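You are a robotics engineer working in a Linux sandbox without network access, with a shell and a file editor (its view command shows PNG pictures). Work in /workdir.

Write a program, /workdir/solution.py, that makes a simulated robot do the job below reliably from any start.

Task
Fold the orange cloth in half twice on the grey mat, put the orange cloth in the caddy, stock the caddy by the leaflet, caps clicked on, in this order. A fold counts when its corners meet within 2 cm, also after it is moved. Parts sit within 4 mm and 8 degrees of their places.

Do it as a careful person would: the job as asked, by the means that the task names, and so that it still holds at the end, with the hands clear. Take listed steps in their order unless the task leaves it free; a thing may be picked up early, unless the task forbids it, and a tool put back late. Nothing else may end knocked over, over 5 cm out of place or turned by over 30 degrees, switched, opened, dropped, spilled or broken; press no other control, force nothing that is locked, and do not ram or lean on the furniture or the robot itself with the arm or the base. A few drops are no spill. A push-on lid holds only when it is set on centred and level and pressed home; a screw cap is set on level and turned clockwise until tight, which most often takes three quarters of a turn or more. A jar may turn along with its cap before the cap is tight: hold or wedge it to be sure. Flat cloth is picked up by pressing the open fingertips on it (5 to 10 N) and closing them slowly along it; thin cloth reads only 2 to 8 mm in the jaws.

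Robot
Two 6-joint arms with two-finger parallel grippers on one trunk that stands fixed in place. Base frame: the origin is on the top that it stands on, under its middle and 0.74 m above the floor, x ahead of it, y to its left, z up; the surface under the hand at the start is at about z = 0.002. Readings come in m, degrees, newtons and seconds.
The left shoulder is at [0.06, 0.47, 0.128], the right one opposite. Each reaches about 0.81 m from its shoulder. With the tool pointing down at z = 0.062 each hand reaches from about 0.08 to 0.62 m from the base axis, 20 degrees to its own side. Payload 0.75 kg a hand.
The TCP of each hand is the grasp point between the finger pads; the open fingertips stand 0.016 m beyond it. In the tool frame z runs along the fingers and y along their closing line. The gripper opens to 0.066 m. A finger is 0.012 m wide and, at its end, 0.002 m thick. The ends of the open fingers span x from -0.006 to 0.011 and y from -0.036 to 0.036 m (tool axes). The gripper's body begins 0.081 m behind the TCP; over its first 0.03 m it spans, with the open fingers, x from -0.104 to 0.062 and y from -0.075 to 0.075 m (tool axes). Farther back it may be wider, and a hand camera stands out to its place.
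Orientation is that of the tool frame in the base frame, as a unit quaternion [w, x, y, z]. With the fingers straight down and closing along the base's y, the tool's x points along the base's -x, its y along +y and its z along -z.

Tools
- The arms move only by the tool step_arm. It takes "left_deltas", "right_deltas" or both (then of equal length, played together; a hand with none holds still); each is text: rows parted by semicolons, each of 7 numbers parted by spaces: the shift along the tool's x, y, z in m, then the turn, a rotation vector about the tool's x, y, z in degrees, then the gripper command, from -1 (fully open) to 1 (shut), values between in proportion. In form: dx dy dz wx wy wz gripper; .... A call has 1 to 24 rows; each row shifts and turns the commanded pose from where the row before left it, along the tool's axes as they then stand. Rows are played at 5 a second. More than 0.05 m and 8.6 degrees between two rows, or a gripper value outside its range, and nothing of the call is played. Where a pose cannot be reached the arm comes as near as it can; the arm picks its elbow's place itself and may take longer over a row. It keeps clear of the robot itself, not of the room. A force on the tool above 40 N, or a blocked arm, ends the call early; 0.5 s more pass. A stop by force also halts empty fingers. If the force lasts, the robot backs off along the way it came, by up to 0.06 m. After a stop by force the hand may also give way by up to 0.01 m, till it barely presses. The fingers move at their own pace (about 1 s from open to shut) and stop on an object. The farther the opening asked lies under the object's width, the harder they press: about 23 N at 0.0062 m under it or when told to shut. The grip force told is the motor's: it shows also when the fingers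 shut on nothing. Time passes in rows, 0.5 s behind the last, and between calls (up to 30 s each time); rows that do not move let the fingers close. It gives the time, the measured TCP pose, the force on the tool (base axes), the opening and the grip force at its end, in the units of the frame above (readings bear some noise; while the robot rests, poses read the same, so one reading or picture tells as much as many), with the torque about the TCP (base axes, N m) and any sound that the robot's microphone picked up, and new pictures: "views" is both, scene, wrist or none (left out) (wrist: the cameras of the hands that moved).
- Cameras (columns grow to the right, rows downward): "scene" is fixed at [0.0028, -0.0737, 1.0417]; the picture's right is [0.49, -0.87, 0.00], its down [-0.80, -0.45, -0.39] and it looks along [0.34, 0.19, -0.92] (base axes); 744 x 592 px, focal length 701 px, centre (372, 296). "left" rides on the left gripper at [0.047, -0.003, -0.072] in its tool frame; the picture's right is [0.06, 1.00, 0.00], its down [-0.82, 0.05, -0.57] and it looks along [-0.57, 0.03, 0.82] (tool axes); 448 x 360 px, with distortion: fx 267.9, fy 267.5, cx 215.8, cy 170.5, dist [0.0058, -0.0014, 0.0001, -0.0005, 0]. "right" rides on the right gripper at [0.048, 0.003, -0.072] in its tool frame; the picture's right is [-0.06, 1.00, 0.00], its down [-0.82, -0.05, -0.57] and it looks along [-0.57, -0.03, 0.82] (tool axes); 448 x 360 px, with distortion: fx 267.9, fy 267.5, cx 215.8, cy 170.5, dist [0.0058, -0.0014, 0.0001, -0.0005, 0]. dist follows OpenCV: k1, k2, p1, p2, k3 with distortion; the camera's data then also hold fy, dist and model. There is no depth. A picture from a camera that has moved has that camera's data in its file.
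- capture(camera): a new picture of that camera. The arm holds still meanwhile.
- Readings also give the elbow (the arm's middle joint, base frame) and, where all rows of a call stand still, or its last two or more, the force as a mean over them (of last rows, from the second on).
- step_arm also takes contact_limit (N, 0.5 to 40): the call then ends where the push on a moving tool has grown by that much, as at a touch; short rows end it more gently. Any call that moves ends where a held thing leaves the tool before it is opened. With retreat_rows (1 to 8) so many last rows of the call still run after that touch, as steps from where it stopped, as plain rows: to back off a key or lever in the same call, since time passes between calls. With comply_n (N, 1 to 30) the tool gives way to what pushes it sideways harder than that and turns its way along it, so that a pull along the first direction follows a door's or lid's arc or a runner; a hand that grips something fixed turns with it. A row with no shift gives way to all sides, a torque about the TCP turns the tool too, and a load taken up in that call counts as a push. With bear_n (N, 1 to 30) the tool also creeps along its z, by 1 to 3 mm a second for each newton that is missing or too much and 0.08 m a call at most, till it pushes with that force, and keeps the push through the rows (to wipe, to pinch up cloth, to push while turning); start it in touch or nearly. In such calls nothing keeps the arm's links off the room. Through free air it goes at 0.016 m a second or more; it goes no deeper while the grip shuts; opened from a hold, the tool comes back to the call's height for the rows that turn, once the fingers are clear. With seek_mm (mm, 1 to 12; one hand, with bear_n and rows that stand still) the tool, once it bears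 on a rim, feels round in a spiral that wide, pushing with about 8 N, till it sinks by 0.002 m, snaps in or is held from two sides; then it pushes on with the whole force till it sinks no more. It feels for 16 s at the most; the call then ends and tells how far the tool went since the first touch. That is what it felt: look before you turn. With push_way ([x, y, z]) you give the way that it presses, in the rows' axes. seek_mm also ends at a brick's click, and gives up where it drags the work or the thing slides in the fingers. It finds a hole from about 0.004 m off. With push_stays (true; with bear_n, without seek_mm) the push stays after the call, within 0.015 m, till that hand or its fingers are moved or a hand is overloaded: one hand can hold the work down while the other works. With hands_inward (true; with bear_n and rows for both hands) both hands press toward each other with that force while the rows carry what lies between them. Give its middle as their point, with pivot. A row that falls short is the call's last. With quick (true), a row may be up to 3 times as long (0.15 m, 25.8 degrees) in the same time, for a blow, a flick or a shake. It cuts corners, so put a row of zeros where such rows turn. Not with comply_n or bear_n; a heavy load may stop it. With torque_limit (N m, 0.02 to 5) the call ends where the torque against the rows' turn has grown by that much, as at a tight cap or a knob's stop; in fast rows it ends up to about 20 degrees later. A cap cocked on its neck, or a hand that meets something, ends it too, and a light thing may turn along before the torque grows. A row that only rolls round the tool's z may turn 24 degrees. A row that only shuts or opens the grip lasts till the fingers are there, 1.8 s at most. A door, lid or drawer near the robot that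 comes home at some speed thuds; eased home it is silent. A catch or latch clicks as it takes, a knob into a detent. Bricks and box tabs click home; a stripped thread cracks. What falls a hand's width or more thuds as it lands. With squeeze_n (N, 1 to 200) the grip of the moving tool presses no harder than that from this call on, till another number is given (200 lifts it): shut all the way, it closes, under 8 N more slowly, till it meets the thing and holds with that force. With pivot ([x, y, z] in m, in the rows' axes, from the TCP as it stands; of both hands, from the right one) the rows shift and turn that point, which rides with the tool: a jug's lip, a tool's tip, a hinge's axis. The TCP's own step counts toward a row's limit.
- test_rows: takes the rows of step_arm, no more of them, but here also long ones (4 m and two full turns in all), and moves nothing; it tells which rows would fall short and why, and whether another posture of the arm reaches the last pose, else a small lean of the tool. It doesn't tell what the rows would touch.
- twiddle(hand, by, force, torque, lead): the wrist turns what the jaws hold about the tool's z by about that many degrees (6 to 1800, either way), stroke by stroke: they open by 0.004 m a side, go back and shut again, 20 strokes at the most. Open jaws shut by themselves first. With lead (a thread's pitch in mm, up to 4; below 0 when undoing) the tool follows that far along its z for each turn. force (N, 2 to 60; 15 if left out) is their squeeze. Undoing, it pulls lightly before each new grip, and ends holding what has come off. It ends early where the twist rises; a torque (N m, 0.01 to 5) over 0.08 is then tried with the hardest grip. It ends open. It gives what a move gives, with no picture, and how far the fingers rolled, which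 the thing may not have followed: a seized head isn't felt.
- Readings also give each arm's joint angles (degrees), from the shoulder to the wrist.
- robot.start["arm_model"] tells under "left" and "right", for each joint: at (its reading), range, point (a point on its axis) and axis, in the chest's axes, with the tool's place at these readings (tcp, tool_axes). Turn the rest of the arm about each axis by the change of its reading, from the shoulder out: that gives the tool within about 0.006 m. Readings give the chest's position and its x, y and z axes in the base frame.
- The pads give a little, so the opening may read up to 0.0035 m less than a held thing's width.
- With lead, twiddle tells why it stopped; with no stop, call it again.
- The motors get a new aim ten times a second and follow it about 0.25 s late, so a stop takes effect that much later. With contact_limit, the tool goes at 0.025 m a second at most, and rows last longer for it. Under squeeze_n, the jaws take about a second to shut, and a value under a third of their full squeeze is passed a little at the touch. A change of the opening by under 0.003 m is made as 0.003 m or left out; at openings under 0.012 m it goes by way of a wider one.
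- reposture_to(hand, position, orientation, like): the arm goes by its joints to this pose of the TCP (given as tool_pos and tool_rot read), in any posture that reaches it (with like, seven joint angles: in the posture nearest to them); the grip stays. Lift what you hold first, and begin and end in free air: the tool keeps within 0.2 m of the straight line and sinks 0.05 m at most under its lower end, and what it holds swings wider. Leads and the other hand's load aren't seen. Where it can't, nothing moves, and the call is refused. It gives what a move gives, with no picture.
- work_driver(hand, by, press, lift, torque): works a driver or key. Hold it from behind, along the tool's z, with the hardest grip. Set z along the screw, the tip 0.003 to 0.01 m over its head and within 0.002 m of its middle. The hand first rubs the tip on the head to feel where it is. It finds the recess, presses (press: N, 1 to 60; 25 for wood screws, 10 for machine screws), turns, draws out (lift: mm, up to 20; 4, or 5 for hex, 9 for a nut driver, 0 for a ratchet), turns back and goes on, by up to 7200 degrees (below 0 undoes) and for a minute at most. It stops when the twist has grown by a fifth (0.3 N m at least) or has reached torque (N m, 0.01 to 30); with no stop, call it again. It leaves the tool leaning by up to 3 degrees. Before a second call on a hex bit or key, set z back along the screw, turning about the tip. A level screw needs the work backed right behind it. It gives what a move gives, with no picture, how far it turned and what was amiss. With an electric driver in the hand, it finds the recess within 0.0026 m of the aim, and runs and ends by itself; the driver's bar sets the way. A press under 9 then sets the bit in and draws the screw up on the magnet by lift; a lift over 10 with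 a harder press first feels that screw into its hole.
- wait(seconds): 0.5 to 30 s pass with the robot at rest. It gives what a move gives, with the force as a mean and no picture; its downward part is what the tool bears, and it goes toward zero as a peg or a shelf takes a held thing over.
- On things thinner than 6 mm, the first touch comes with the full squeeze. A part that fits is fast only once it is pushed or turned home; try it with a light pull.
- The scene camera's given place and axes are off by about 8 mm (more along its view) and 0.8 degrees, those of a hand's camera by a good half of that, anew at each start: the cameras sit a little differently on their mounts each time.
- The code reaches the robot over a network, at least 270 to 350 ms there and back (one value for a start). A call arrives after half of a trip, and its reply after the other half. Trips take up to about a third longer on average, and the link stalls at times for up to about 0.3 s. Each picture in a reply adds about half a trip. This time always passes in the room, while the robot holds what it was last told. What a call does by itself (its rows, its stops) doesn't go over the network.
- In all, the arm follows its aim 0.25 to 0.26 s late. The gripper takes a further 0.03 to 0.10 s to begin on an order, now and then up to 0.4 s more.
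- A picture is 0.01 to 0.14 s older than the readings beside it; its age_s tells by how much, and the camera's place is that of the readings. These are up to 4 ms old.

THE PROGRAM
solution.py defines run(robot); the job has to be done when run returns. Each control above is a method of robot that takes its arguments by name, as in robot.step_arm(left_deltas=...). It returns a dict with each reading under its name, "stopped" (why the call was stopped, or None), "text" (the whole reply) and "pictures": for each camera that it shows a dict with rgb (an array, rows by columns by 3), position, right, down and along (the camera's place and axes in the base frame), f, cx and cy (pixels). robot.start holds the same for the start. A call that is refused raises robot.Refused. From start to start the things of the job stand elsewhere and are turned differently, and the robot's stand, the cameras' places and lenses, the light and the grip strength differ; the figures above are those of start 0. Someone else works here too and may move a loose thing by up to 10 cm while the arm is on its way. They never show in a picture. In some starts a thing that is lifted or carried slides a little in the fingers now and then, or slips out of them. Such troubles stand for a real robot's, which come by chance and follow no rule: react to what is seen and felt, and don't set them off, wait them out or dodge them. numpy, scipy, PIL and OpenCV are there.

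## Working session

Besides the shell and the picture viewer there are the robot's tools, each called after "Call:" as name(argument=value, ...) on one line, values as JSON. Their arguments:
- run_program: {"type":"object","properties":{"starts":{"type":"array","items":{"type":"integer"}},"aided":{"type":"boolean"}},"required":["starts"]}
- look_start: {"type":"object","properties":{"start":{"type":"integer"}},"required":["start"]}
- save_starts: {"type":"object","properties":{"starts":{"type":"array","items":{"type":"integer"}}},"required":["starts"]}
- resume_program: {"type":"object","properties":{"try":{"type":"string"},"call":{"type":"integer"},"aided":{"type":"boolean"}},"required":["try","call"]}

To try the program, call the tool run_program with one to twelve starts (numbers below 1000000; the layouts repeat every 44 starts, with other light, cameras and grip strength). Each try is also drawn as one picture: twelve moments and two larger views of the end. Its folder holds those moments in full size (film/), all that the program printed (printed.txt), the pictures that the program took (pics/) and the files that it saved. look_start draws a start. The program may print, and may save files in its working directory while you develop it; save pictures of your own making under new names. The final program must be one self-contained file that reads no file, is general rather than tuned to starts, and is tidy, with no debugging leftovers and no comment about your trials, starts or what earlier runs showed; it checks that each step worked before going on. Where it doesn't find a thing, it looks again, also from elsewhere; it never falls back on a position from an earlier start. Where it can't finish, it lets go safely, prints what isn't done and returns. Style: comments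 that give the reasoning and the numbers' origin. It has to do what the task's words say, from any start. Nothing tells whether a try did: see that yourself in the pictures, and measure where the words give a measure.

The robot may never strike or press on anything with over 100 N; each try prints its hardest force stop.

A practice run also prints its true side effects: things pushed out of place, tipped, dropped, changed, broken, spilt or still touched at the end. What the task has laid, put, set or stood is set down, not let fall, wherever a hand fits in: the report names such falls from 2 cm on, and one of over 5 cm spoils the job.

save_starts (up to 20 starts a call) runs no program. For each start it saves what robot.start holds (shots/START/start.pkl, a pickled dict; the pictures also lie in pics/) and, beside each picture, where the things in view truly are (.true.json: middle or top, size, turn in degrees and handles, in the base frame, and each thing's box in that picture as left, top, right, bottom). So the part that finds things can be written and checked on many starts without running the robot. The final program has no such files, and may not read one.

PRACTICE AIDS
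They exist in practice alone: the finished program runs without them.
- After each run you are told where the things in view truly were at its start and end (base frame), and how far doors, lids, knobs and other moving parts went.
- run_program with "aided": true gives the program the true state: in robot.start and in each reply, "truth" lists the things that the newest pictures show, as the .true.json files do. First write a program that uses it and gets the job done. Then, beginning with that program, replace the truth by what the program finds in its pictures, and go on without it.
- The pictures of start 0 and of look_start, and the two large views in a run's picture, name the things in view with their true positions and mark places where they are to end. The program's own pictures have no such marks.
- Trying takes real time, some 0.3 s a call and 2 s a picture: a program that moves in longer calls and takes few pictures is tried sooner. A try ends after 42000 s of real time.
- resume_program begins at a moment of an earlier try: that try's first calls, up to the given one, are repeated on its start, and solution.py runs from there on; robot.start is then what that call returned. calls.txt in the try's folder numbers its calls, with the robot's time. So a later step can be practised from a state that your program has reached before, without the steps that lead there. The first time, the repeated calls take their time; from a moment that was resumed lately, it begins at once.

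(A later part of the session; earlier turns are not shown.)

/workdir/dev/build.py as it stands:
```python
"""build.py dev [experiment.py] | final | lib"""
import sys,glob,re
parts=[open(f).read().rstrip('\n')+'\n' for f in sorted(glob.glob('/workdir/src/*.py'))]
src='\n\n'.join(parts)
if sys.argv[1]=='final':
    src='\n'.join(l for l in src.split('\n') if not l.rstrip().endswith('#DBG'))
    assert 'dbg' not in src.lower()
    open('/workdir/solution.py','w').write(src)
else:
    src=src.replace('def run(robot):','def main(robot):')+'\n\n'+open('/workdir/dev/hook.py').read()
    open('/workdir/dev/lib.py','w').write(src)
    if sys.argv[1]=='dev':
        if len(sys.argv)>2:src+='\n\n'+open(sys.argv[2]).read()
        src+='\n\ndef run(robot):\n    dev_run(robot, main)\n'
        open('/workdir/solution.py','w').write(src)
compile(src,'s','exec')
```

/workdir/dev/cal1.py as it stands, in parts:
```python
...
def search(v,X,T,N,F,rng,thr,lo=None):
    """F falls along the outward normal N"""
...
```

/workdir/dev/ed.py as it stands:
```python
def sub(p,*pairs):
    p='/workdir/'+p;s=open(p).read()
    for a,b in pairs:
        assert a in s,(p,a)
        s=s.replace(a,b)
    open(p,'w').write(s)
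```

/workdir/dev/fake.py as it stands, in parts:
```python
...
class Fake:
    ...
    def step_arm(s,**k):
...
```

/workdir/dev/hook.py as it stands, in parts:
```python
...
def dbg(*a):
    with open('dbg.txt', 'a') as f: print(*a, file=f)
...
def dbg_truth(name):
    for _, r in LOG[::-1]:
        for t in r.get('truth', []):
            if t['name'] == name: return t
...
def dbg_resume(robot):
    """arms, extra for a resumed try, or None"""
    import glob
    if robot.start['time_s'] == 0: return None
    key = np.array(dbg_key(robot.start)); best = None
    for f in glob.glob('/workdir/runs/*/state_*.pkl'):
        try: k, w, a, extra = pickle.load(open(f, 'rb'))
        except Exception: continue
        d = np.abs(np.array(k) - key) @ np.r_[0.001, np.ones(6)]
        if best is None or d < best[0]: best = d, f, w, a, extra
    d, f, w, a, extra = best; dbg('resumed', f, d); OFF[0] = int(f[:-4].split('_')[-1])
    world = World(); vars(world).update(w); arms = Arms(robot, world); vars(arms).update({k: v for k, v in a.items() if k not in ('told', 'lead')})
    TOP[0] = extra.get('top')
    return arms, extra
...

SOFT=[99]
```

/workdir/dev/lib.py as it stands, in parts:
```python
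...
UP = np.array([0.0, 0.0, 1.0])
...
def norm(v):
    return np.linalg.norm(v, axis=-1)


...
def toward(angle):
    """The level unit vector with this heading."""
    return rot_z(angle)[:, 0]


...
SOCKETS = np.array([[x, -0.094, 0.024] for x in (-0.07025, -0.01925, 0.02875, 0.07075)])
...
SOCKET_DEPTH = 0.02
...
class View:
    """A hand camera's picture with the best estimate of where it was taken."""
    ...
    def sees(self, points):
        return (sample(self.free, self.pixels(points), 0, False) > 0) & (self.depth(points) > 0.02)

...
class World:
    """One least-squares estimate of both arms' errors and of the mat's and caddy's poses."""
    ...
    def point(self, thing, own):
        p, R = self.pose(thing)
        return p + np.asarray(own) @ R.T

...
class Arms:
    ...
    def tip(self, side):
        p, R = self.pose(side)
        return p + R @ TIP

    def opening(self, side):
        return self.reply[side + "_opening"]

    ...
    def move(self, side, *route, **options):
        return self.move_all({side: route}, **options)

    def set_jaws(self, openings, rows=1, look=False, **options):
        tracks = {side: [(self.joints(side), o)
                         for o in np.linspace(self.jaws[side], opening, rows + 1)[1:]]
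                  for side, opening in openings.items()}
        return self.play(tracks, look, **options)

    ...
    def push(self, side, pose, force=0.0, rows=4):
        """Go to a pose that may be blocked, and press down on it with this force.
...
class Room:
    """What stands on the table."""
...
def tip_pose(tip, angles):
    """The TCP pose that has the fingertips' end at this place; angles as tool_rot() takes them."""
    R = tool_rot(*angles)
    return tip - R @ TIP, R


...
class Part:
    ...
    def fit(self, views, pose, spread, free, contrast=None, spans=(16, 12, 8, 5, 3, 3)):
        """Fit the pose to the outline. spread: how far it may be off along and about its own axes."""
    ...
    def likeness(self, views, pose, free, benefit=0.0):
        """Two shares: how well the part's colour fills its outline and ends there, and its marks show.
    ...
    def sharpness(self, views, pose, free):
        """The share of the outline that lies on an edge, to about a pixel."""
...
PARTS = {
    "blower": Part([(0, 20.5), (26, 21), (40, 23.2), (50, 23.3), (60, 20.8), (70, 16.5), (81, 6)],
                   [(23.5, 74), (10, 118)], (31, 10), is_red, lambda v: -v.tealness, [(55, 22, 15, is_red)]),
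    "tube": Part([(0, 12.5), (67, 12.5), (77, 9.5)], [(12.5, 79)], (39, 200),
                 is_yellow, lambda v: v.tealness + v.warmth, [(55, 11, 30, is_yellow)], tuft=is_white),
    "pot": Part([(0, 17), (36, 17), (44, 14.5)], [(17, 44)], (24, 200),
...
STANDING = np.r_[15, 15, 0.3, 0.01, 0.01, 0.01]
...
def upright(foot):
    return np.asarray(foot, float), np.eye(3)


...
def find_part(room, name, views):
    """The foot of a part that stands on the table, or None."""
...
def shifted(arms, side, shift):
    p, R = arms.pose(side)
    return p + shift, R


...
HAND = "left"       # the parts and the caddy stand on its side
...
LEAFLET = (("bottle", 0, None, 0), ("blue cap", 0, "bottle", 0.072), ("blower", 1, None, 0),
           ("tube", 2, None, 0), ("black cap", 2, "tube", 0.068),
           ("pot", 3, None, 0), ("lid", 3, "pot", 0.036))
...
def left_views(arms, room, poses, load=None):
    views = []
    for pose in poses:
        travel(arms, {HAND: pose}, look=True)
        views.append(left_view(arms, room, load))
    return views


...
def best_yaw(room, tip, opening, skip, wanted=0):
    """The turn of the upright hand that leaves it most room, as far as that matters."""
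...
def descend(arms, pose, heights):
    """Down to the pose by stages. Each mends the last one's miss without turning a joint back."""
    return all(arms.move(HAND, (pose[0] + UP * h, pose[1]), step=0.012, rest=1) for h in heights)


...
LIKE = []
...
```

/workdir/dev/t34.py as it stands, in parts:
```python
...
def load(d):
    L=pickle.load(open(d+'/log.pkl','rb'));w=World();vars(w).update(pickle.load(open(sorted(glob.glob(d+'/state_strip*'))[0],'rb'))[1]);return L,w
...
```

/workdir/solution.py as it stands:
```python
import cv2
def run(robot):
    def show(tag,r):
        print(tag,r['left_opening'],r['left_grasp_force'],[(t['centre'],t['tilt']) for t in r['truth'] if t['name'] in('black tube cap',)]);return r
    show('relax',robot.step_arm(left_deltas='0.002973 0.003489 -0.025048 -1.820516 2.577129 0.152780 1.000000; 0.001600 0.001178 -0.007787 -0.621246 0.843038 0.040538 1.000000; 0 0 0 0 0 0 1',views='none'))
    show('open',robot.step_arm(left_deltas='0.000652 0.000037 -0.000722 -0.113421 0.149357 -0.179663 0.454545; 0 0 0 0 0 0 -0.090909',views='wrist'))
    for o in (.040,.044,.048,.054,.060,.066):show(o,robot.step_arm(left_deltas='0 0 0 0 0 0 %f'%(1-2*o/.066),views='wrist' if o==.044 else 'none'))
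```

View /workdir/dev/v/a.png

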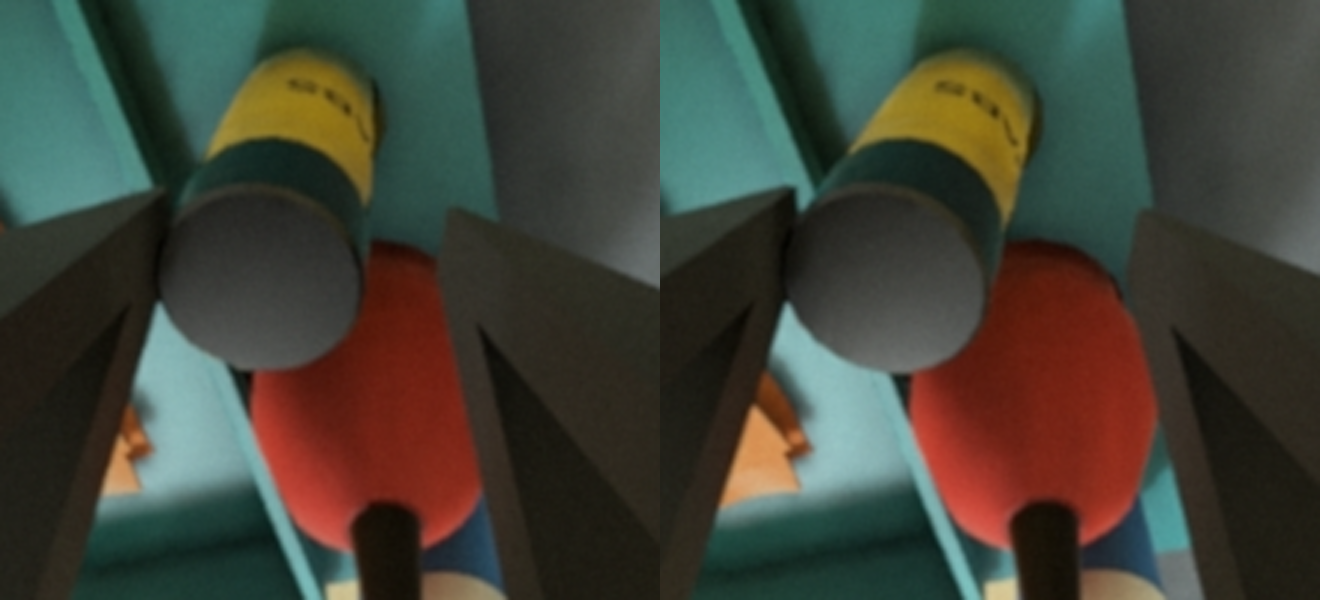

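```bash
cd /workdir; cat > dev/q2.py <<'E'
import glob,re
for name in('black cap','lid','blue cap'):
  print('==',name);out=[]
  for f in sorted(glob.glob('runs/1*/dbg.txt')):
    L=open(f).read().split('\n')
    for i,l in enumerate(L):
        if l.startswith('## RESULT '+name):
            g=max(k for k in range(i) if L[k].startswith('grip '+name))
            ops=[tuple(map(float,m.groups())) for x in L[g:i] if (m:=re.search(r' op ([\d.]+) ([\d.]+)',x))]
            ops=[o for o in ops if o[1]>5];tilt=int(l.split(']')[1].split()[0])
            out.append('%s%.1f/%.1f/%.1f@%d'%('BAD ' if tilt>8 else '',float(L[g].split(name)[1].split()[0])*1e3,ops[0][0]*1e3,ops[-1][0]*1e3,ops[-1][1]))
  print('  '.join(sorted(out,key=lambda s:s.replace('BAD ',''))))
E
python dev/q2.py; grep -n "SOCKET_DEPTH\b.*=\|^TIP\|^SOCKET" src/*.py
```

```text
== black cap
BAD 23.8/23.8/23.8@32  23.8/23.8/23.8@32  BAD 23.9/23.9/23.9@25  23.9/23.9/23.9@33  24.0/24.0/24.0@26  24.0/24.0/24.0@29  24.0/24.0/24.0@32  BAD 24.0/24.0/24.0@32  24.1/24.1/23.8@30  24.1/24.1/23.8@32  24.1/24.1/23.9@31  24.1/24.1/24.0@33  24.1/24.1/24.1@25  24.1/24.1/24.1@32  24.1/24.1/24.1@33  24.1/24.1/24.1@33  24.2/24.2/24.2@29  24.2/24.2/24.2@33  24.2/24.2/24.2@33  24.2/24.2/24.2@33  24.3/24.3/24.3@32  24.3/24.3/24.3@32  24.3/24.3/24.3@33  24.4/24.4/24.1@24  24.4/24.4/24.2@29  24.4/24.4/24.4@27  24.4/24.4/24.4@28  24.4/24.4/24.4@32  24.4/24.4/24.4@32  24.4/24.4/24.4@33  24.4/24.4/24.4@33  24.4/24.4/24.4@33  24.5/24.5/24.5@33  24.6/24.2/24.2@25  24.6/24.6/24.6@21  24.6/24.6/24.6@23  24.6/24.6/24.6@25  24.6/24.6/24.6@26  24.7/24.7/24.5@23  24.7/24.7/24.7@24
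== lid
33.8/33.8/33.8@32  33.8/33.8/33.8@33  33.9/33.9/33.9@25  33.9/33.9/33.9@29  33.9/33.9/33.9@32  33.9/33.9/33.9@33  34.0/34.0/34.0@28  34.0/34.0/34.0@32  34.1/34.1/34.1@33  34.2/34.2/34.2@32  34.3/34.3/34.1@32  34.4/34.0/34.0@24  34.4/34.2/34.2@33  BAD 34.4/34.4/34.0@26  34.4/34.4/34.4@27  34.6/34.0/34.0@28  34.6/34.4/34.4@33  34.6/34.6/34.6@32  34.6/34.6/34.6@32  34.6/34.6/34.6@33  34.7/34.0/34.0@24  34.7/34.3/34.3@33  34.7/34.5/34.3@31  34.7/34.6/34.6@32  34.7/34.7/34.1@27  34.7/34.7/34.7@25  34.7/34.7/34.7@33  34.8/34.8/34.8@32  34.8/34.8/34.8@32  34.8/34.8/34.8@32  34.8/34.8/34.8@32  34.8/34.8/34.8@33  34.8/34.8/34.8@33  34.9/34.2/34.0@30  34.9/34.7/34.7@32  34.9/34.9/34.2@19  34.9/34.9/34.9@24  34.9/34.9/34.9@29  34.9/34.9/34.9@30  35.0/34.7/34.7@31  35.0/35.0/35.0@24  35.0/35.0/35.0@29  35.0/35.0/35.0@33  35.1/35.1/35.1@24
== blue cap
22.6/22.6/22.6@33  22.7/22.7/22.7@32  22.7/22.7/22.7@33  22.7/22.7/22.7@33  22.8/22.8/22.6@33  22.8/22.8/22.8@26  22.8/22.8/22.8@32  22.9/22.9/22.8@33  22.9/22.9/22.9@25  22.9/22.9/22.9@32  22.9/22.9/22.9@33  23.0/22.8/22.8@31  23.0/23.0/22.6@30  23.0/23.0/22.7@32  23.0/23.0/23.0@23  23.0/23.0/23.0@25  23.0/23.0/23.0@29  23.0/23.0/23.0@30  23.0/23.0/23.0@33  23.0/23.0/23.0@33  23.0/23.0/23.0@33  23.1/23.1/22.8@26  23.1/23.1/22.8@29  23.1/23.1/22.9@24  23.1/23.1/23.1@32  23.1/23.1/23.1@32  23.1/23.1/23.1@32  23.1/23.1/23.1@33  23.2/22.8/22.8@26  23.2/23.2/22.7@33  23.2/23.2/23.0@27  23.2/23.2/23.2@30  23.2/23.2/23.2@32  23.2/23.2/23.2@33  23.2/23.2/23.2@33  23.2/23.2/23.2@33  23.2/23.2/23.2@33  23.3/23.3/23.0@33  23.3/23.3/23.3@25  23.3/23.3/23.3@32  23.4/23.4/23.4@20  23.5/23.5/23.0@23  23.5/23.5/23.5@24
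src/a_kin.py:37:TIP = np.array([0.0023, 0.0, 0.016])
src/b_view.py:13:SOCKETS = np.array([[x, -0.094, 0.024] for x in (-0.07025, -0.01925, 0.02875, 0.07075)])
src/b_view.py:14:SOCKET_RADII = (0.0165, 0.0215, 0.013, 0.0175)
src/b_view.py:15:SOCKET_DEPTH = 0.02
src/h_stock.py:244:        arms.move(HAND, (p + UP * (SOCKET_DEPTH + 0.012), R), (p + UP * (SOCKET_DEPTH + 0.006), R), step=0.006, look=True)
```

```bash
cd /workdir; python - <<'E'
import sys;sys.path.insert(0,'dev')
from ed import sub
sub('dev/hook.py',("glob.glob('/workdir/runs/*/state_*.pkl')","glob.glob('/workdir/runs/%s/state_*.pkl' % RUNS[0])"),("SOFT=[99]","SOFT=[99];RUNS=['*']"))
E
cat > dev/x70.py <<'E'
def main(robot):
    RUNS[0]='177_start150'
    arms,extra=dbg_resume(robot);room=Room(arms.world);room.feet=extra['feet'];room.stocked=extra['stocked']
    def show(tag,name='black tube cap'):
        t=dbg_truth(name);dbg('#',tag,arms.opening(HAND),t['centre'],t['tilt'])
    arms.reply=robot.step_arm(left_deltas='0.002973 0.003489 -0.025048 -1.820516 2.577129 0.152780 1.000000; 0.001600 0.001178 -0.007787 -0.621246 0.843038 0.040538 1.000000; 0 0 0 0 0 0 1',views='none')
    arms.lead={};arms.jaws[HAND]=0
    arms.set_jaws({HAND:.028},rows=2);show('open')
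    for k in range(6):
        arms.move(HAND,shifted(arms,HAND,UP*.005),step=.003);show('up')
    arms.set_jaws({HAND:.04},rows=2);show('open')
    t=dbg_truth('green pot lid');foot=room.feet['lid'];part=PARTS['lid'];yaw0=best_yaw(room,foot+UP*part.grip,.054,('lid',))
    arms.jaws[HAND]=.054
    left_views(arms,room,[tip_pose(foot+UP*.05,(yaw0,0,0))])
    for k in range(10):
        pose=tip_pose(foot+UP*part.grip+toward(yaw0)*(k%3-1)*.0012,(yaw0+k*3.3-15,0,0))
        descend(arms,pose,(.004,0));line=''
        for sq in (10,14,18,22,200):
            arms.set_jaws({HAND:0},squeeze_n=sq);a=np.array(dbg_truth('green pot lid')['centre']);o=arms.opening(HAND);f=arms.reply['left_grasp_force']
            arms.set_jaws({HAND:.05},rows=2);b=np.array(dbg_truth('green pot lid')['centre'])
            line+='  %d:%.1f@%d m%d'%(sq,o*1e3,f,norm(a-b)*1e3)
        dbg('#',line)
E
python dev/build.py dev dev/x70.py
```

```text
(no output)
```

Call:
resume_program(try="177_start150", call=298, aided=true)

```text
start 150: the program ran to its end; ended at 970 s after 131 calls; force stops 0; side effects: none; picture: runs/180_start150/film.png
truly, at the start (base frame, m): orange cloth middle [0.396, -0.167, 0.018], its own corners [[0.287, -0.156, 0.003], [0.351, -0.202, 0.003], [0.452, -0.263, 0.004], [0.459, -0.04, 0.004]], 40% lying open; caddy top [0.39, 0.202, 0.005], turned 2.0 degrees; white spray bottle middle [0.208, 0.289, 0.048], turned -142.0 degrees; red air blower middle [0.247, 0.454, 0.059], turned 37.0 degrees; yellow swab tube middle [0.282, 0.337, 0.039], turned -176.0 degrees; green putty pot middle [0.119, 0.102, 0.022], turned 179.0 degrees; blue bottle cap middle [0.377, 0.333, 0.015], turned 95.0 degrees; black tube cap middle [0.425, 0.337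, 0.009], turned 18.0 degrees; green pot lid middle [0.415, 0.394, 0.008], turned -75.0 degrees; blue data lead middle [0.427, -0.453, 0.002]; blue data plug middle [0.403, -0.545, 0.004], turned 90.0 degrees; yellow data lead middle [0.33, -0.453, 0.002]; yellow data plug middle [0.354, -0.545, 0.004], turned 90.0 degrees; blue data plug middle [0.451, -0.545, 0.004], turned 90.0 degrees; yellow data plug middle [0.306, -0.545, 0.004], turned 90.0 degrees; leaflet middle [0.621, 0.302, 0.133], turned -86.0 degrees
truly, at the end (base frame, m): orange cloth middle [0.392, 0.22, 0.009], its own corners [[0.329, 0.149, 0.012], [0.345, 0.146, 0.014], [0.337, 0.144, 0.006], [0.344, 0.142, 0.011]], 25% lying open; grey mat top [0.375, -0.145, 0.002], turned -90.0 degrees; white spray bottle middle [0.324, 0.075, 0.054], turned -152.0 degrees; red air blower middle [0.376, 0.078, 0.065], turned 83.0 degrees; yellow swab tube middle [0.397, -0.128, 0.015], turned 101.0 degrees; green putty pot middle [0.119, 0.102, 0.022], turned 179.0 degrees; blue bottle cap middle [0.324, 0.075, 0.093], turned -14.0 degrees; black tube cap middle [0.359, -0.135, 0.015], turned -79.0 degrees; green pot lid middle [0.414, 0.394, 0.008], turned -75.0 degrees; leaflet middle [0.621, 0.302, 0.133], turned -86.0 degrees; teal cleaning caddy middle [0.391, 0.171, 0.018], turned 2.0 degrees; yellow data lead middle [0.33, -0.453, 0.002]; red data lead middle [0.233, -0.453, 0.002]; yellow data plug middle [0.306, -0.545, 0.004], turned 90.0 degrees; yellow data plug middle [0.354, -0.545, 0.004], turned 90.0 degrees; blue data lead middle [0.427, -0.453, 0.002]
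```

```bash
cd /workdir; grep "^# " runs/180_start150/dbg.txt
```

```text
# open 0.0281 [0.426, 0.08, 0.083] 1
# up 0.0281 [0.425, 0.081, 0.084] 1
# up 0.0281 [0.425, 0.082, 0.089] 2
# up 0.0281 [0.425, 0.082, 0.092] 2
# up 0.0281 [0.425, 0.081, 0.099] 1
# up 0.0281 [0.423, 0.079, 0.102] 3
# up 0.0281 [0.423, 0.079, 0.102] 3
# open 0.04 [0.42, 0.074, 0.101] 8
#   10:34.8@9 m0  14:34.8@12 m0  18:34.6@15 m0  22:34.3@20 m2  200:34.1@24 m1
#   10:35.1@8 m0  14:34.8@14 m0  18:34.8@15 m0  22:34.6@21 m0  200:34.6@25 m0
#   10:35.4@8 m0  14:35.1@14 m0  18:35.1@15 m0  22:34.8@20 m0  200:34.8@25 m0
#   10:35.4@9 m0  14:35.4@15 m0  18:35.1@14 m0  22:35.1@21 m0  200:35.1@25 m0
#   10:35.6@9 m0  14:35.4@11 m0  18:35.4@15 m0  22:35.1@20 m0  200:35.1@25 m0
#   10:35.6@10 m0  14:35.4@11 m0  18:35.4@14 m0  22:35.1@21 m0  200:35.1@24 m0
#   10:35.4@9 m0  14:35.1@12 m0  18:35.1@15 m0  22:34.8@20 m0  200:34.8@24 m0
#   10:35.1@9 m0  14:34.8@11 m0  18:34.8@15 m0  22:34.6@20 m0  200:34.6@25 m0
#   10:34.6@8 m0  14:34.6@12 m0  18:34.6@14 m0  22:34.3@22 m0  200:34.3@24 m0
#   10:34.8@9 m0  14:34.8@12 m0  18:34.6@14 m0  22:34.6@21 m0  200:34.3@25 m0
```

```bash
cd /workdir; cat > dev/x70.py <<'E'
def main(robot):
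    RUNS[0]='177_start150'
    arms,extra=dbg_resume(robot);room=Room(arms.world);room.feet=extra['feet'];room.stocked=extra['stocked']
    def show(tag,name='black tube cap'):
        t=dbg_truth(name);dbg('#',tag,arms.opening(HAND),arms.tip(HAND)[2].round(4),t['centre'],t['tilt']);return t['tilt']>2
    arms.reply=robot.step_arm(left_deltas='0.002973 0.003489 -0.025048 -1.820516 2.577129 0.152780 1.000000; 0.001600 0.001178 -0.007787 -0.621246 0.843038 0.040538 1.000000; 0 0 0 0 0 0 1',views='none')
    arms.lead={};arms.jaws[HAND]=0;p,R=arms.pose(HAND)
    arms.set_jaws({HAND:.029},rows=2);show('open')
    for d in (.004,.008,.012,.016):
        arms.move(HAND,(p-UP*d,R),step=.004);show('down')
        arms.set_jaws({HAND:.036},rows=2)
        if not show('wide'):break
        arms.set_jaws({HAND:.029},rows=2)
    for k in range(14):
        q=p+UP*(k%3-1)*.001+R[:,0]*(k%4-1.5)*.0005
        arms.move(HAND,(q,R),rest=1);arms.set_jaws({HAND:0},squeeze_n=200);o=arms.opening(HAND)
        if k%2:arms.push(HAND,(q,R),13,2);arms.push(HAND,arms.pose(HAND),rows=2)
        arms.set_jaws({HAND:.036},rows=2)
        if show('again %d %.4f'%(k,o)):
            arms.set_jaws({HAND:.029},rows=2);arms.move(HAND,(p-UP*.012,R),step=.004);arms.set_jaws({HAND:.036},rows=2);show('  freed')
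E
python dev/build.py dev dev/x70.py
```

```text
(no output)
```

Call:
resume_program(try="177_start150", call=298, aided=true)

```text
start 150: the program ran to its end; ended at 850 s after 66 calls; force stops 0; side effects: none; picture: runs/181_start150/film.png
truly, at the start (base frame, m): orange cloth middle [0.396, -0.167, 0.018], its own corners [[0.287, -0.156, 0.003], [0.351, -0.202, 0.003], [0.452, -0.263, 0.004], [0.459, -0.04, 0.004]], 40% lying open; caddy top [0.39, 0.202, 0.005], turned 2.0 degrees; white spray bottle middle [0.208, 0.289, 0.048], turned -142.0 degrees; red air blower middle [0.247, 0.454, 0.059], turned 37.0 degrees; yellow swab tube middle [0.282, 0.337, 0.039], turned -176.0 degrees; green putty pot middle [0.119, 0.102, 0.022], turned 179.0 degrees; blue bottle cap middle [0.377, 0.333, 0.015], turned 95.0 degrees; black tube cap middle [0.425, 0.337, 0.009], turned 18.0 degrees; green pot lid middle [0.415, 0.394, 0.008], turned -75.0 degrees; blue data lead middle [0.427, -0.453, 0.002]; blue data plug middle [0.403, -0.545, 0.004], turned 90.0 degrees; yellow data lead middle [0.33, -0.453, 0.002]; yellow data plug middle [0.354, -0.545, 0.004], turned 90.0 degrees; blue data plug middle [0.451, -0.545, 0.004], turned 90.0 degrees; yellow data plug middle [0.306, -0.545, 0.004], turned 90.0 degrees; leaflet middle [0.621, 0.302, 0.133], turned -86.0 degrees
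truly, at the end (base frame, m): orange cloth middle [0.392, 0.22, 0.009], its own corners [[0.329, 0.15, 0.012], [0.345, 0.146, 0.014], [0.337, 0.144, 0.006], [0.344, 0.142, 0.011]], 25% lying open; grey mat top [0.375, -0.145, 0.002], turned -90.0 degrees; white spray bottle middle [0.324, 0.075, 0.054], turned -152.0 degrees; red air blower middle [0.376, 0.078, 0.065], turned 84.0 degrees; yellow swab tube middle [0.423, 0.08, 0.044], turned 9.0 degrees; green putty pot middle [0.119, 0.102, 0.022], turned 179.0 degrees; blue bottle cap middle [0.324, 0.075, 0.093], turned -14.0 degrees; black tube cap middle [0.423, 0.08, 0.083], turned 88.0 degrees; green pot lid middle [0.415, 0.394, 0.008], turned -75.0 degrees; teal cleaning caddy middle [0.391, 0.171, 0.018], turned 2.0 degrees; yellow data lead middle [0.33, -0.453, 0.002]; red data lead middle [0.233, -0.453, 0.002]; yellow data plug middle [0.306, -0.545, 0.004], turned 90.0 degrees; leaflet middle [0.621, 0.302, 0.133], turned -86.0 degrees; yellow data plug middle [0.354, -0.545, 0.004], turned 90.0 degrees; blue data lead middle [0.427, -0.453, 0.002]
```

```bash
cd /workdir; grep "^# " runs/181_start150/dbg.txt
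```

```text
# open 0.0291 0.0791 [0.426, 0.081, 0.083] 1
# down 0.0291 0.0732 [0.424, 0.08, 0.083] 0
# wide 0.0359 0.0708 [0.424, 0.08, 0.083] 0
# again 0 0.0239 0.0359 0.0799 [0.426, 0.084, 0.085] 5
#   freed 0.0356 0.0623 [0.425, 0.08, 0.083] 0
# again 1 0.0242 0.0364 0.0819 [0.425, 0.079, 0.083] 0
# again 2 0.0242 0.0364 0.0799 [0.425, 0.079, 0.083] 0
# again 3 0.0239 0.0359 0.0776 [0.425, 0.079, 0.083] 0
# again 4 0.0239 0.0359 0.0772 [0.425, 0.08, 0.083] 0
# again 5 0.0242 0.0364 0.0859 [0.424, 0.08, 0.083] 0
# again 6 0.0239 0.0359 0.0751 [0.424, 0.08, 0.083] 0
# again 7 0.0242 0.0361 0.0813 [0.425, 0.079, 0.083] 0
# again 8 0.0239 0.0359 0.0776 [0.425, 0.079, 0.083] 0
# again 9 0.0239 0.0359 0.0773 [0.425, 0.08, 0.083] 0
# again 10 0.0239 0.0359 0.0793 [0.422, 0.074, 0.084] 3
#   freed 0.0359 0.0676 [0.422, 0.078, 0.083] 0
# again 11 0.0239 0.0359 0.0784 [0.425, 0.08, 0.083] 0
# again 12 0.0239 0.0359 0.0765 [0.424, 0.079, 0.083] 0
# again 13 0.0242 0.0364 0.0801 [0.423, 0.08, 0.083] 0
```

```bash
cd /workdir; sed -n '/^class View/,/def find_edges/p' src/b_view.py | head -90; ls runs/*/log.pkl | sed 's/_start.*//' | uniq -c | awk '{printf "%s:%s ",$2,$1}' | sed 's/runs\///g'; df -h /workdir | tail -1; free -m | head -2
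```

```text
class View:
    """A hand camera's picture with the best estimate of where it was taken."""

    def __init__(self, reply, side, world):
        picture = reply["pictures"][side]
        self.side, self.world, self.rgb = side, world, picture["rgb"]
        self.shape = self.rgb.shape[:2]
        self.opening = reply[side + "_opening"]
        p, R = read_pose(reply, side)
        self.joints = inverse(side, p, R)
        axes = np.array([picture["right"], picture["down"], picture["along"]]).T
        self.given_mount = R.T @ (picture["position"] - p), R.T @ axes
        self.given_focal = np.array([picture["f"], picture.get("fy", picture["f"])])
        self.centre = np.array([picture["cx"], picture["cy"]]) - 0.5
        self.radial = picture.get("dist", [0.0])[0]
        self.play = np.zeros(6)     # what the arm's model misses in this one posture
        self.covered = np.zeros(self.shape, bool)   # by parts, which hide the caddy's edges
        self.smooth = cv2.GaussianBlur(self.rgb.astype(np.float32), (0, 0), 0.7) + 4
        world.mounts.setdefault(side, self.given_mount)
        self.balance()
        self.place()

    def balance(self):
        cast = self.world.casts.get(self.side, np.zeros(2))
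        image = self.smooth * np.exp([-cast[0], 0, -cast[1]]).astype(np.float32)
        red, green, blue = np.moveaxis(image, 2, 0)
        level = image.mean(axis=2)
        self.light = np.log(level)
        self.red, self.blue = np.log(red / green), np.log(blue / green)
        # Differences instead of ratios keep a blurred edge in its place.
        self.tealness, self.warmth = (green - red) / level, (red - blue) / level
        wood = (np.abs(self.red - WOOD[0]) < 0.12) & (np.abs(self.blue - WOOD[1]) < 0.15)
        self.table_light = np.median(self.light[wood] if wood.mean() > 0.02 else self.light)

    def place(self):
        """Take up the newest calibration."""
        self.tool = self.world.tool_pose(self.side, self.joints, self.play)
        self.at, self.axes = self.world.camera_pose(self.side, self.tool)
        self.focal = self.given_focal * (1 + self.world.arm(self.side)[FOCAL] / 100)
        mask = np.zeros(self.shape, np.uint8)
        for sign in (-1, 1):
            near, far, outer, inner = finger_lines(self.opening, sign)
            # The last two corners take in the bulge at the finger's root.
            corners = [near, far, far + inner * 0.085, near + outer * 0.055,
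                       near + outer * 0.046 + [0.005, 0, 0], near + outer * 0.046 + [0.005, sign * 0.05, 0],
                       near + outer * 0.07 + [-0.03, sign * 0.05, 0]]
            outline = self.pixels(self.from_tool(np.array(corners)))
            cv2.fillConvexPoly(mask, cv2.convexHull(np.round(outline).astype(np.int32)), 1)
        self.free = ~grow(mask, 3)

    def from_tool(self, points):
        return self.tool[0] + points @ self.tool[1].T

    def for_arm(self, point):
        """Where the arm has to aim, from about this posture, to meet a point seen here."""
        p, R = self.world.tool_pose(self.side, self.joints)
        return p + R @ ((point - self.tool[0]) @ self.tool[1])

    def depth(self, points):
        return (points - self.at) @ self.axes[:, 2]

    def pixels(self, points):
        local = (points - self.at) @ self.axes
        flat = local[..., :2] / np.maximum(local[..., 2:], 0.005)
        bulge = 1 + self.radial * np.minimum((flat ** 2).sum(-1, keepdims=True), 2)
        return flat * bulge * self.focal + self.centre

    def rays(self, pixels):
        flat = (np.asarray(pixels, float) - self.centre) / self.focal
        flat = flat / (1 + self.radial * (flat ** 2).sum(-1, keepdims=True))
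        return np.concatenate([flat, np.ones_like(flat[..., :1])], axis=-1) @ self.axes.T

    def on_plane(self, pixels, z):
        rays = self.rays(pixels)
        return self.at + rays * (z - self.at[2]) / np.minimum(rays[..., 2:], -1e-3)

    def sees(self, points):
        return (sample(self.free, self.pixels(points), 0, False) > 0) & (self.depth(points) > 0.02)

    def find_edges(self, points, along, outward, image, span, least, free=None):
002:1 003:4 004:2 005:3 006:3 007:1 008:1 009:1 010:1 011:1 012:10 013:1 014:1 015:1 016:1 017:4 018:4 019:8 020:1 021:1 022:1 023:10 024:6 025:6 026:1 027:8 028:1 029:1 030:1 031:6 032:1 033:1 034:1 035:1 036:1 037:1 038:1 039:1 040:1 041:1 042:1 043:1 044:1 045:1 046:1 047:1 048:1 049:1 050:1 051:1 052:1 053:1 054:1 055:1 056:1 057:1 058:1 059:1 060:1 061:1 062:1 063:1 064:1 065:8 066:1 067:1 068:1 069:1 070:1 071:1 072:1 073:1 074:1 075:1 076:1 077:1 078:1 079:1 080:1 081:1 082:1 083:1 084:1 085:1 086:1 087:1 088:1 089:1 090:1 091:1 092:1 093:1 094:1 095:1 096:1 097:1 098:1 099:1 100:1 101:1 102:1 103:8 104:1 105:1 106:8 107:1 108:1 109:1 110:1 111:1 112:1 113:1 114:1 115:1 116:1 117:1 118:1 119:1 120:1 121:9 122:1 123:1 124:1 125:1 126:1 127:1 128:11 129:1 130:1 131:1 132:1 133:1 134:1 135:1 136:1 137:8 138:1 139:1 140:1 141:1 142:6 147:5 148:3 149:1 150:1 151:1 152:1 154:2 155:1 156:1 157:3 158:1 159:1 160:1 161:1 162:1 164:1 165:1 166:1 167:1 168:1 169:8 170:10 171:10 172:1 173:1 174:1 175:1 176:12 177:11 180:1 181:1 /dev/vda        252G  9.9G   72G  13% /
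               total        used        free      shared  buff/cache   available
Mem:            3984         352        3569          13         299        3632
```

```bash
cd /workdir; cat > dev/q3.py <<'E'
import sys,glob,pickle;sys.path.insert(0,'dev')
from lib import *
import lib
lib.dbg=lambda *a:None
out={}
for d in sorted(sum([glob.glob('runs/%s_*'%r) for r in (177,171,170,157,147,142,137,128,121)],[])):
    if not glob.glob(d+'/log.pkl') or not glob.glob(d+'/state_prebottle*'):continue
    L=pickle.load(open(d+'/log.pkl','rb'));k,w,a,extra=pickle.load(open(glob.glob(d+'/state_prebottle*')[0],'rb'))
    world=World();vars(world).update(w);res={l.split('RESULT ')[1].split(' [')[0]:int(l.split(']')[1].split()[0]) for l in open(d+'/dbg.txt') if 'RESULT' in l}
    for name,socket,under,seat in LEAFLET:
        ks=[k for k,(t,r) in enumerate(L) if t==name and r['_call']==('capture',{'camera':'left'})]
        if not ks or name not in res:continue
        k=ks[-1];r=dict(L[k-1][1]);P=L[k][1]['pictures']['left'];r['pictures']={'left':{**P,'rgb':cv2.imdecode(P['png'],1)}}
        if '_state' not in r or len(r['_state'])!=len(World().state):continue
        world.state=r['_state'];out.setdefault(name,[]).append((d,res[name],r,dict(vars(world))))
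pickle.dump(out,open('dev/results.pkl','wb'));print({n:len(v) for n,v in out.items()})
E
python dev/build.py lib; python dev/q3.py; cat > dev/q4.py <<'E'
import sys,glob,pickle;sys.path.insert(0,'dev')
from lib import *
out=pickle.load(open('dev/results.pkl','rb'))
for name,socket,under,seat in LEAFLET:
    rows=[]
    for d,tilt,r,w in out[name]:
        world=World();vars(world).update(w);v=View(r,'left',world);part=PARTS[name];foot=world.point('caddy',SOCKETS[socket]+UP*(seat-SOCKET_DEPTH))
        f,m=part.likeness([v],upright(foot),[v.free]);rows.append((m,f,tilt))
    print(name,'marks',' '.join('%s%.2f'%('BAD' if t>8 else '',m) for m,f,t in sorted(rows)[:8]),'| fill',' '.join('%s%.2f'%('BAD' if t>8 else '',f) for m,f,t in sorted(rows,key=lambda r:r[1])[:8]))
E
python dev/q4.py
```

```text
{'bottle': 35, 'blue cap': 35, 'blower': 35, 'tube': 35, 'black cap': 35, 'pot': 35, 'lid': 34}
bottle marks 0.00 0.00 0.00 0.00 0.00 0.00 0.00 0.00 | fill 0.03 0.05 0.08 0.08 0.08 0.09 0.09 0.10
blue cap marks 0.95 0.95 0.95 0.95 0.95 0.95 0.95 0.95 | fill 0.78 0.86 0.91 0.93 0.94 0.95 0.95 0.95
blower marks 0.00 0.65 0.66 0.66 0.66 0.67 0.69 0.70 | fill 0.80 0.80 0.81 0.81 0.81 0.81 0.81 0.82
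tube marks 0.58 0.64 0.64 0.70 0.73 0.77 0.77 0.79 | fill 0.59 0.78 0.78 0.80 0.81 0.81 0.82 0.83
black cap marks 0.00 0.00 0.00 BAD0.00 BAD0.00 0.48 0.69 0.69 | fill 0.00 0.00 0.00 BAD0.00 BAD0.00 0.53 0.67 0.69
pot marks 0.95 0.95 0.95 0.95 0.95 0.95 0.95 0.95 | fill 0.80 0.93 0.93 0.93 0.94 0.94 0.94 0.94
lid marks BAD0.58 0.58 0.90 0.95 0.95 0.95 0.95 0.95 | fill BAD0.34 0.69 0.77 0.87 0.90 0.92 0.92 0.93
```

```bash
cd /workdir; cat > dev/q4.py <<'E'
import sys,glob,pickle;sys.path.insert(0,'dev')
from lib import *
out=pickle.load(open('dev/results.pkl','rb'));ims=[]
for name,socket,under,seat in LEAFLET:
    rows=[]
    for d,tilt,r,w in out[name]:
        world=World();vars(world).update(w);v=View(r,'left',world);part=PARTS[name];foot=world.point('caddy',SOCKETS[socket]+UP*(seat-SOCKET_DEPTH))
        pose=part.fit([v],upright(foot),STANDING,[v.free],spans=(8,5,3,3))
        f,m=part.likeness([v],pose,[v.free],1);s=part.sharpness([v],pose,[v.free]);u=PARTS[under].likeness([v],upright(foot-UP*seat),[v.free],1)[0] if under else 0
        rows.append((m,f,s,u,-norm(pose[0]-foot)*100,tilt))
        if (name=='black cap' and f<.1) or (name=='bottle' and len(ims)<3) or (name=='lid' and f<.75):ims.append(v.rgb[...,::-1])
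    print(name)
    for i,t in enumerate(('marks','fill','sharp','under','off')):print('  ',t,' '.join('%s%.2f'%('BAD' if r[-1]>8 else '',r[i]) for r in sorted(rows,key=lambda r:r[i])[:8]))
ims=(ims+[ims[0]*0]*12)[:12];cv2.imwrite('dev/v/a.png',cv2.resize(np.vstack([np.hstack(ims[i:i+4]) for i in(0,4,8)]),None,fx=.7,fy=.7))
E
python dev/q4.py
```

```text
bottle
   marks 0.66 0.70 0.73 0.78 0.79 0.79 0.82 0.84
   fill 0.00 0.00 0.06 0.08 0.11 0.12 0.13 0.14
   sharp 0.14 0.20 0.20 0.21 0.22 0.22 0.23 0.23
   under 0.00 0.00 0.00 0.00 0.00 0.00 0.00 0.00
   off -0.60 -0.52 -0.48 -0.46 -0.46 -0.44 -0.40 -0.38
blue cap
   marks 1.00 1.00 1.00 1.00 1.00 1.00 1.00 1.00
   fill 0.79 0.83 0.83 0.85 0.86 0.88 0.91 0.95
   sharp 0.55 0.55 0.61 0.62 0.62 0.63 0.64 0.65
   under 0.00 0.00 0.00 0.00 0.00 0.00 0.00 0.00
   off -0.23 -0.22 -0.21 -0.21 -0.21 -0.20 -0.18 -0.18
blower
   marks 0.99 1.00 1.00 1.00 1.00 1.00 1.00 1.00
   fill 0.80 0.80 0.80 0.80 0.80 0.81 0.81 0.81
   sharp 0.43 0.46 0.48 0.49 0.50 0.50 0.52 0.53
   under 0.00 0.00 0.00 0.00 0.00 0.00 0.00 0.00
   off -0.49 -0.24 -0.23 -0.23 -0.22 -0.21 -0.21 -0.20
tube
   marks 0.98 0.98 0.98 0.98 0.98 0.99 0.99 0.99
   fill 0.78 0.79 0.79 0.79 0.80 0.81 0.81 0.82
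   sharp 0.27 0.29 0.33 0.33 0.33 0.34 0.34 0.34
   under 0.00 0.00 0.00 0.00 0.00 0.00 0.00 0.00
   off -0.38 -0.38 -0.37 -0.31 -0.31 -0.30 -0.29 -0.28
black cap
   marks 0.05 0.05 0.05 BAD0.05 BAD0.05 0.63 0.68 0.74
   fill 0.00 0.00 0.00 BAD0.00 BAD0.00 0.50 0.62 0.71
   sharp BAD0.05 BAD0.13 0.25 0.26 0.28 0.30 0.32 0.32
   under BAD0.00 BAD0.10 0.27 0.30 0.30 0.34 0.41 0.41
   off BAD-0.59 -0.39 -0.32 -0.29 -0.28 -0.24 -0.23 -0.22
pot
   marks 0.68 0.89 0.95 1.00 1.00 1.00 1.00 1.00
   fill 0.71 0.85 0.92 0.93 0.93 0.93 0.93 0.94
   sharp 0.08 0.09 0.11 0.11 0.11 0.12 0.12 0.13
   under 0.00 0.00 0.00 0.00 0.00 0.00 0.00 0.00
   off -0.60 -0.50 -0.48 -0.46 -0.43 -0.35 -0.35 -0.27
lid
   marks 0.52 BAD0.68 0.95 0.95 1.00 1.00 1.00 1.00
   fill BAD0.42 0.57 0.86 0.88 0.88 0.89 0.90 0.90
   sharp BAD0.04 0.10 0.13 0.18 0.20 0.22 0.23 0.24
   under 0.25 0.33 0.38 0.43 0.46 0.49 0.50 0.51
   off -0.49 -0.33 -0.29 -0.27 -0.24 BAD-0.23 -0.21 -0.20
```

View /workdir/dev/v/a.png

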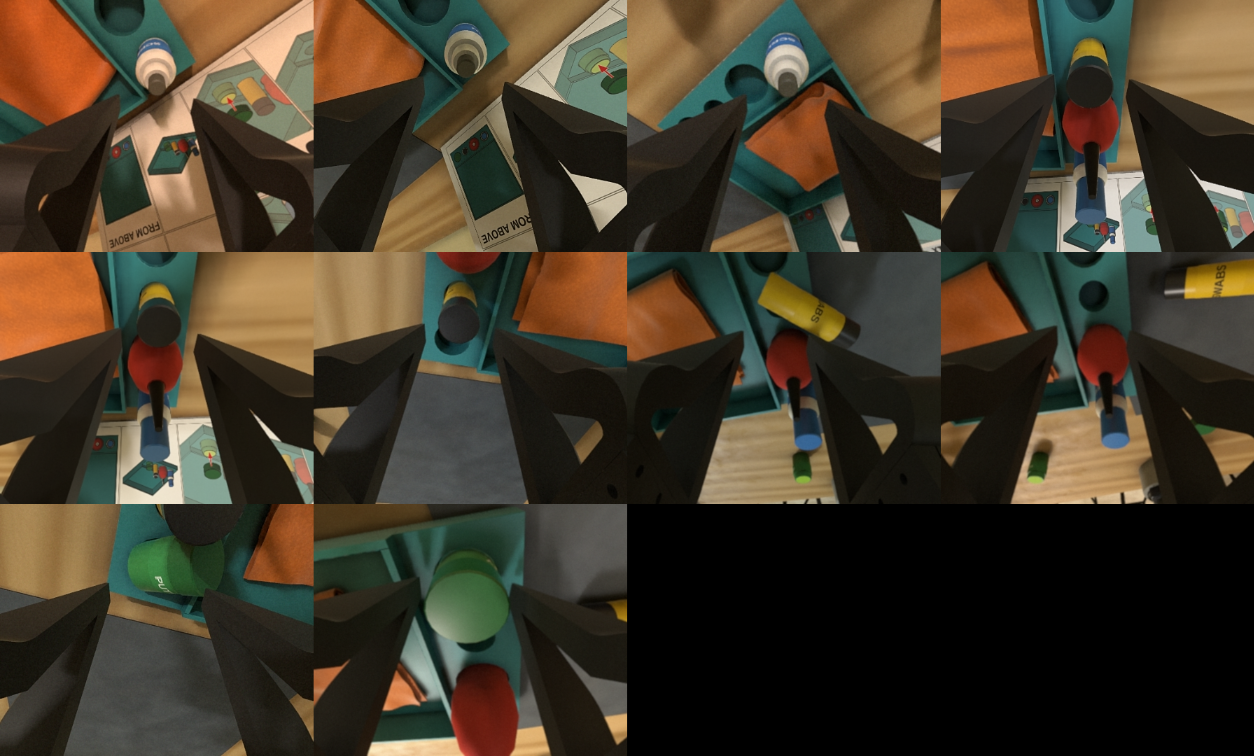

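```bash
cd /workdir; cat > dev/q5.py <<'E'
import sys,glob,pickle;sys.path.insert(0,'dev')
from lib import *
import lib
d='runs/177_start160';L=pickle.load(open(d+'/log.pkl','rb'));k,w,a,extra=pickle.load(open(d+'/state_prebottle_230.pkl','rb'))
world=World();vars(world).update(w);room=Room(world);room.feet=extra['feet']
k=[k for k in range(231,240) if L[k][1].get('pictures')][0];r=dict(L[k][1]);P=r['pictures']['left'];r['pictures']={'left':{**P,'rgb':cv2.imdecode(P['png'],1)}};v=View(r,'left',world)
for o in ("blower", "tube", "pot", "bottle"):
    lib.LIKE.clear();f=find_part(room,o,[v]);print(o,room.feet[o].round(3),f,[(x[2].round(3),round(x[3],2)) for x in lib.LIKE],v.sees((room.feet[o]+UP*PARTS[o].middle)[None]))
cv2.imwrite('dev/v/a.png',cv2.resize(v.rgb[...,::-1],None,fx=1.5,fy=1.5))
E
python dev/q5.py
```

```text
blower [0.221 0.181 0.   ] [0.2225 0.1818 0.    ] [(array([ 0.223,  0.182, -0.   ]), np.float64(0.84))] [ True]
tube [0.444 0.401 0.   ] [0.4576 0.4116 0.    ] [(array([0.458, 0.412, 0.   ]), np.float64(0.83))] [ True]
pot [0.143 0.133 0.   ] [0.146  0.1342 0.    ] [(array([ 0.146,  0.134, -0.   ]), np.float64(0.9))] [ True]
bottle [0.08  0.111 0.   ] None [(array([0.09 , 0.114, 0.   ]), np.float64(0.0))] [ True]
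```

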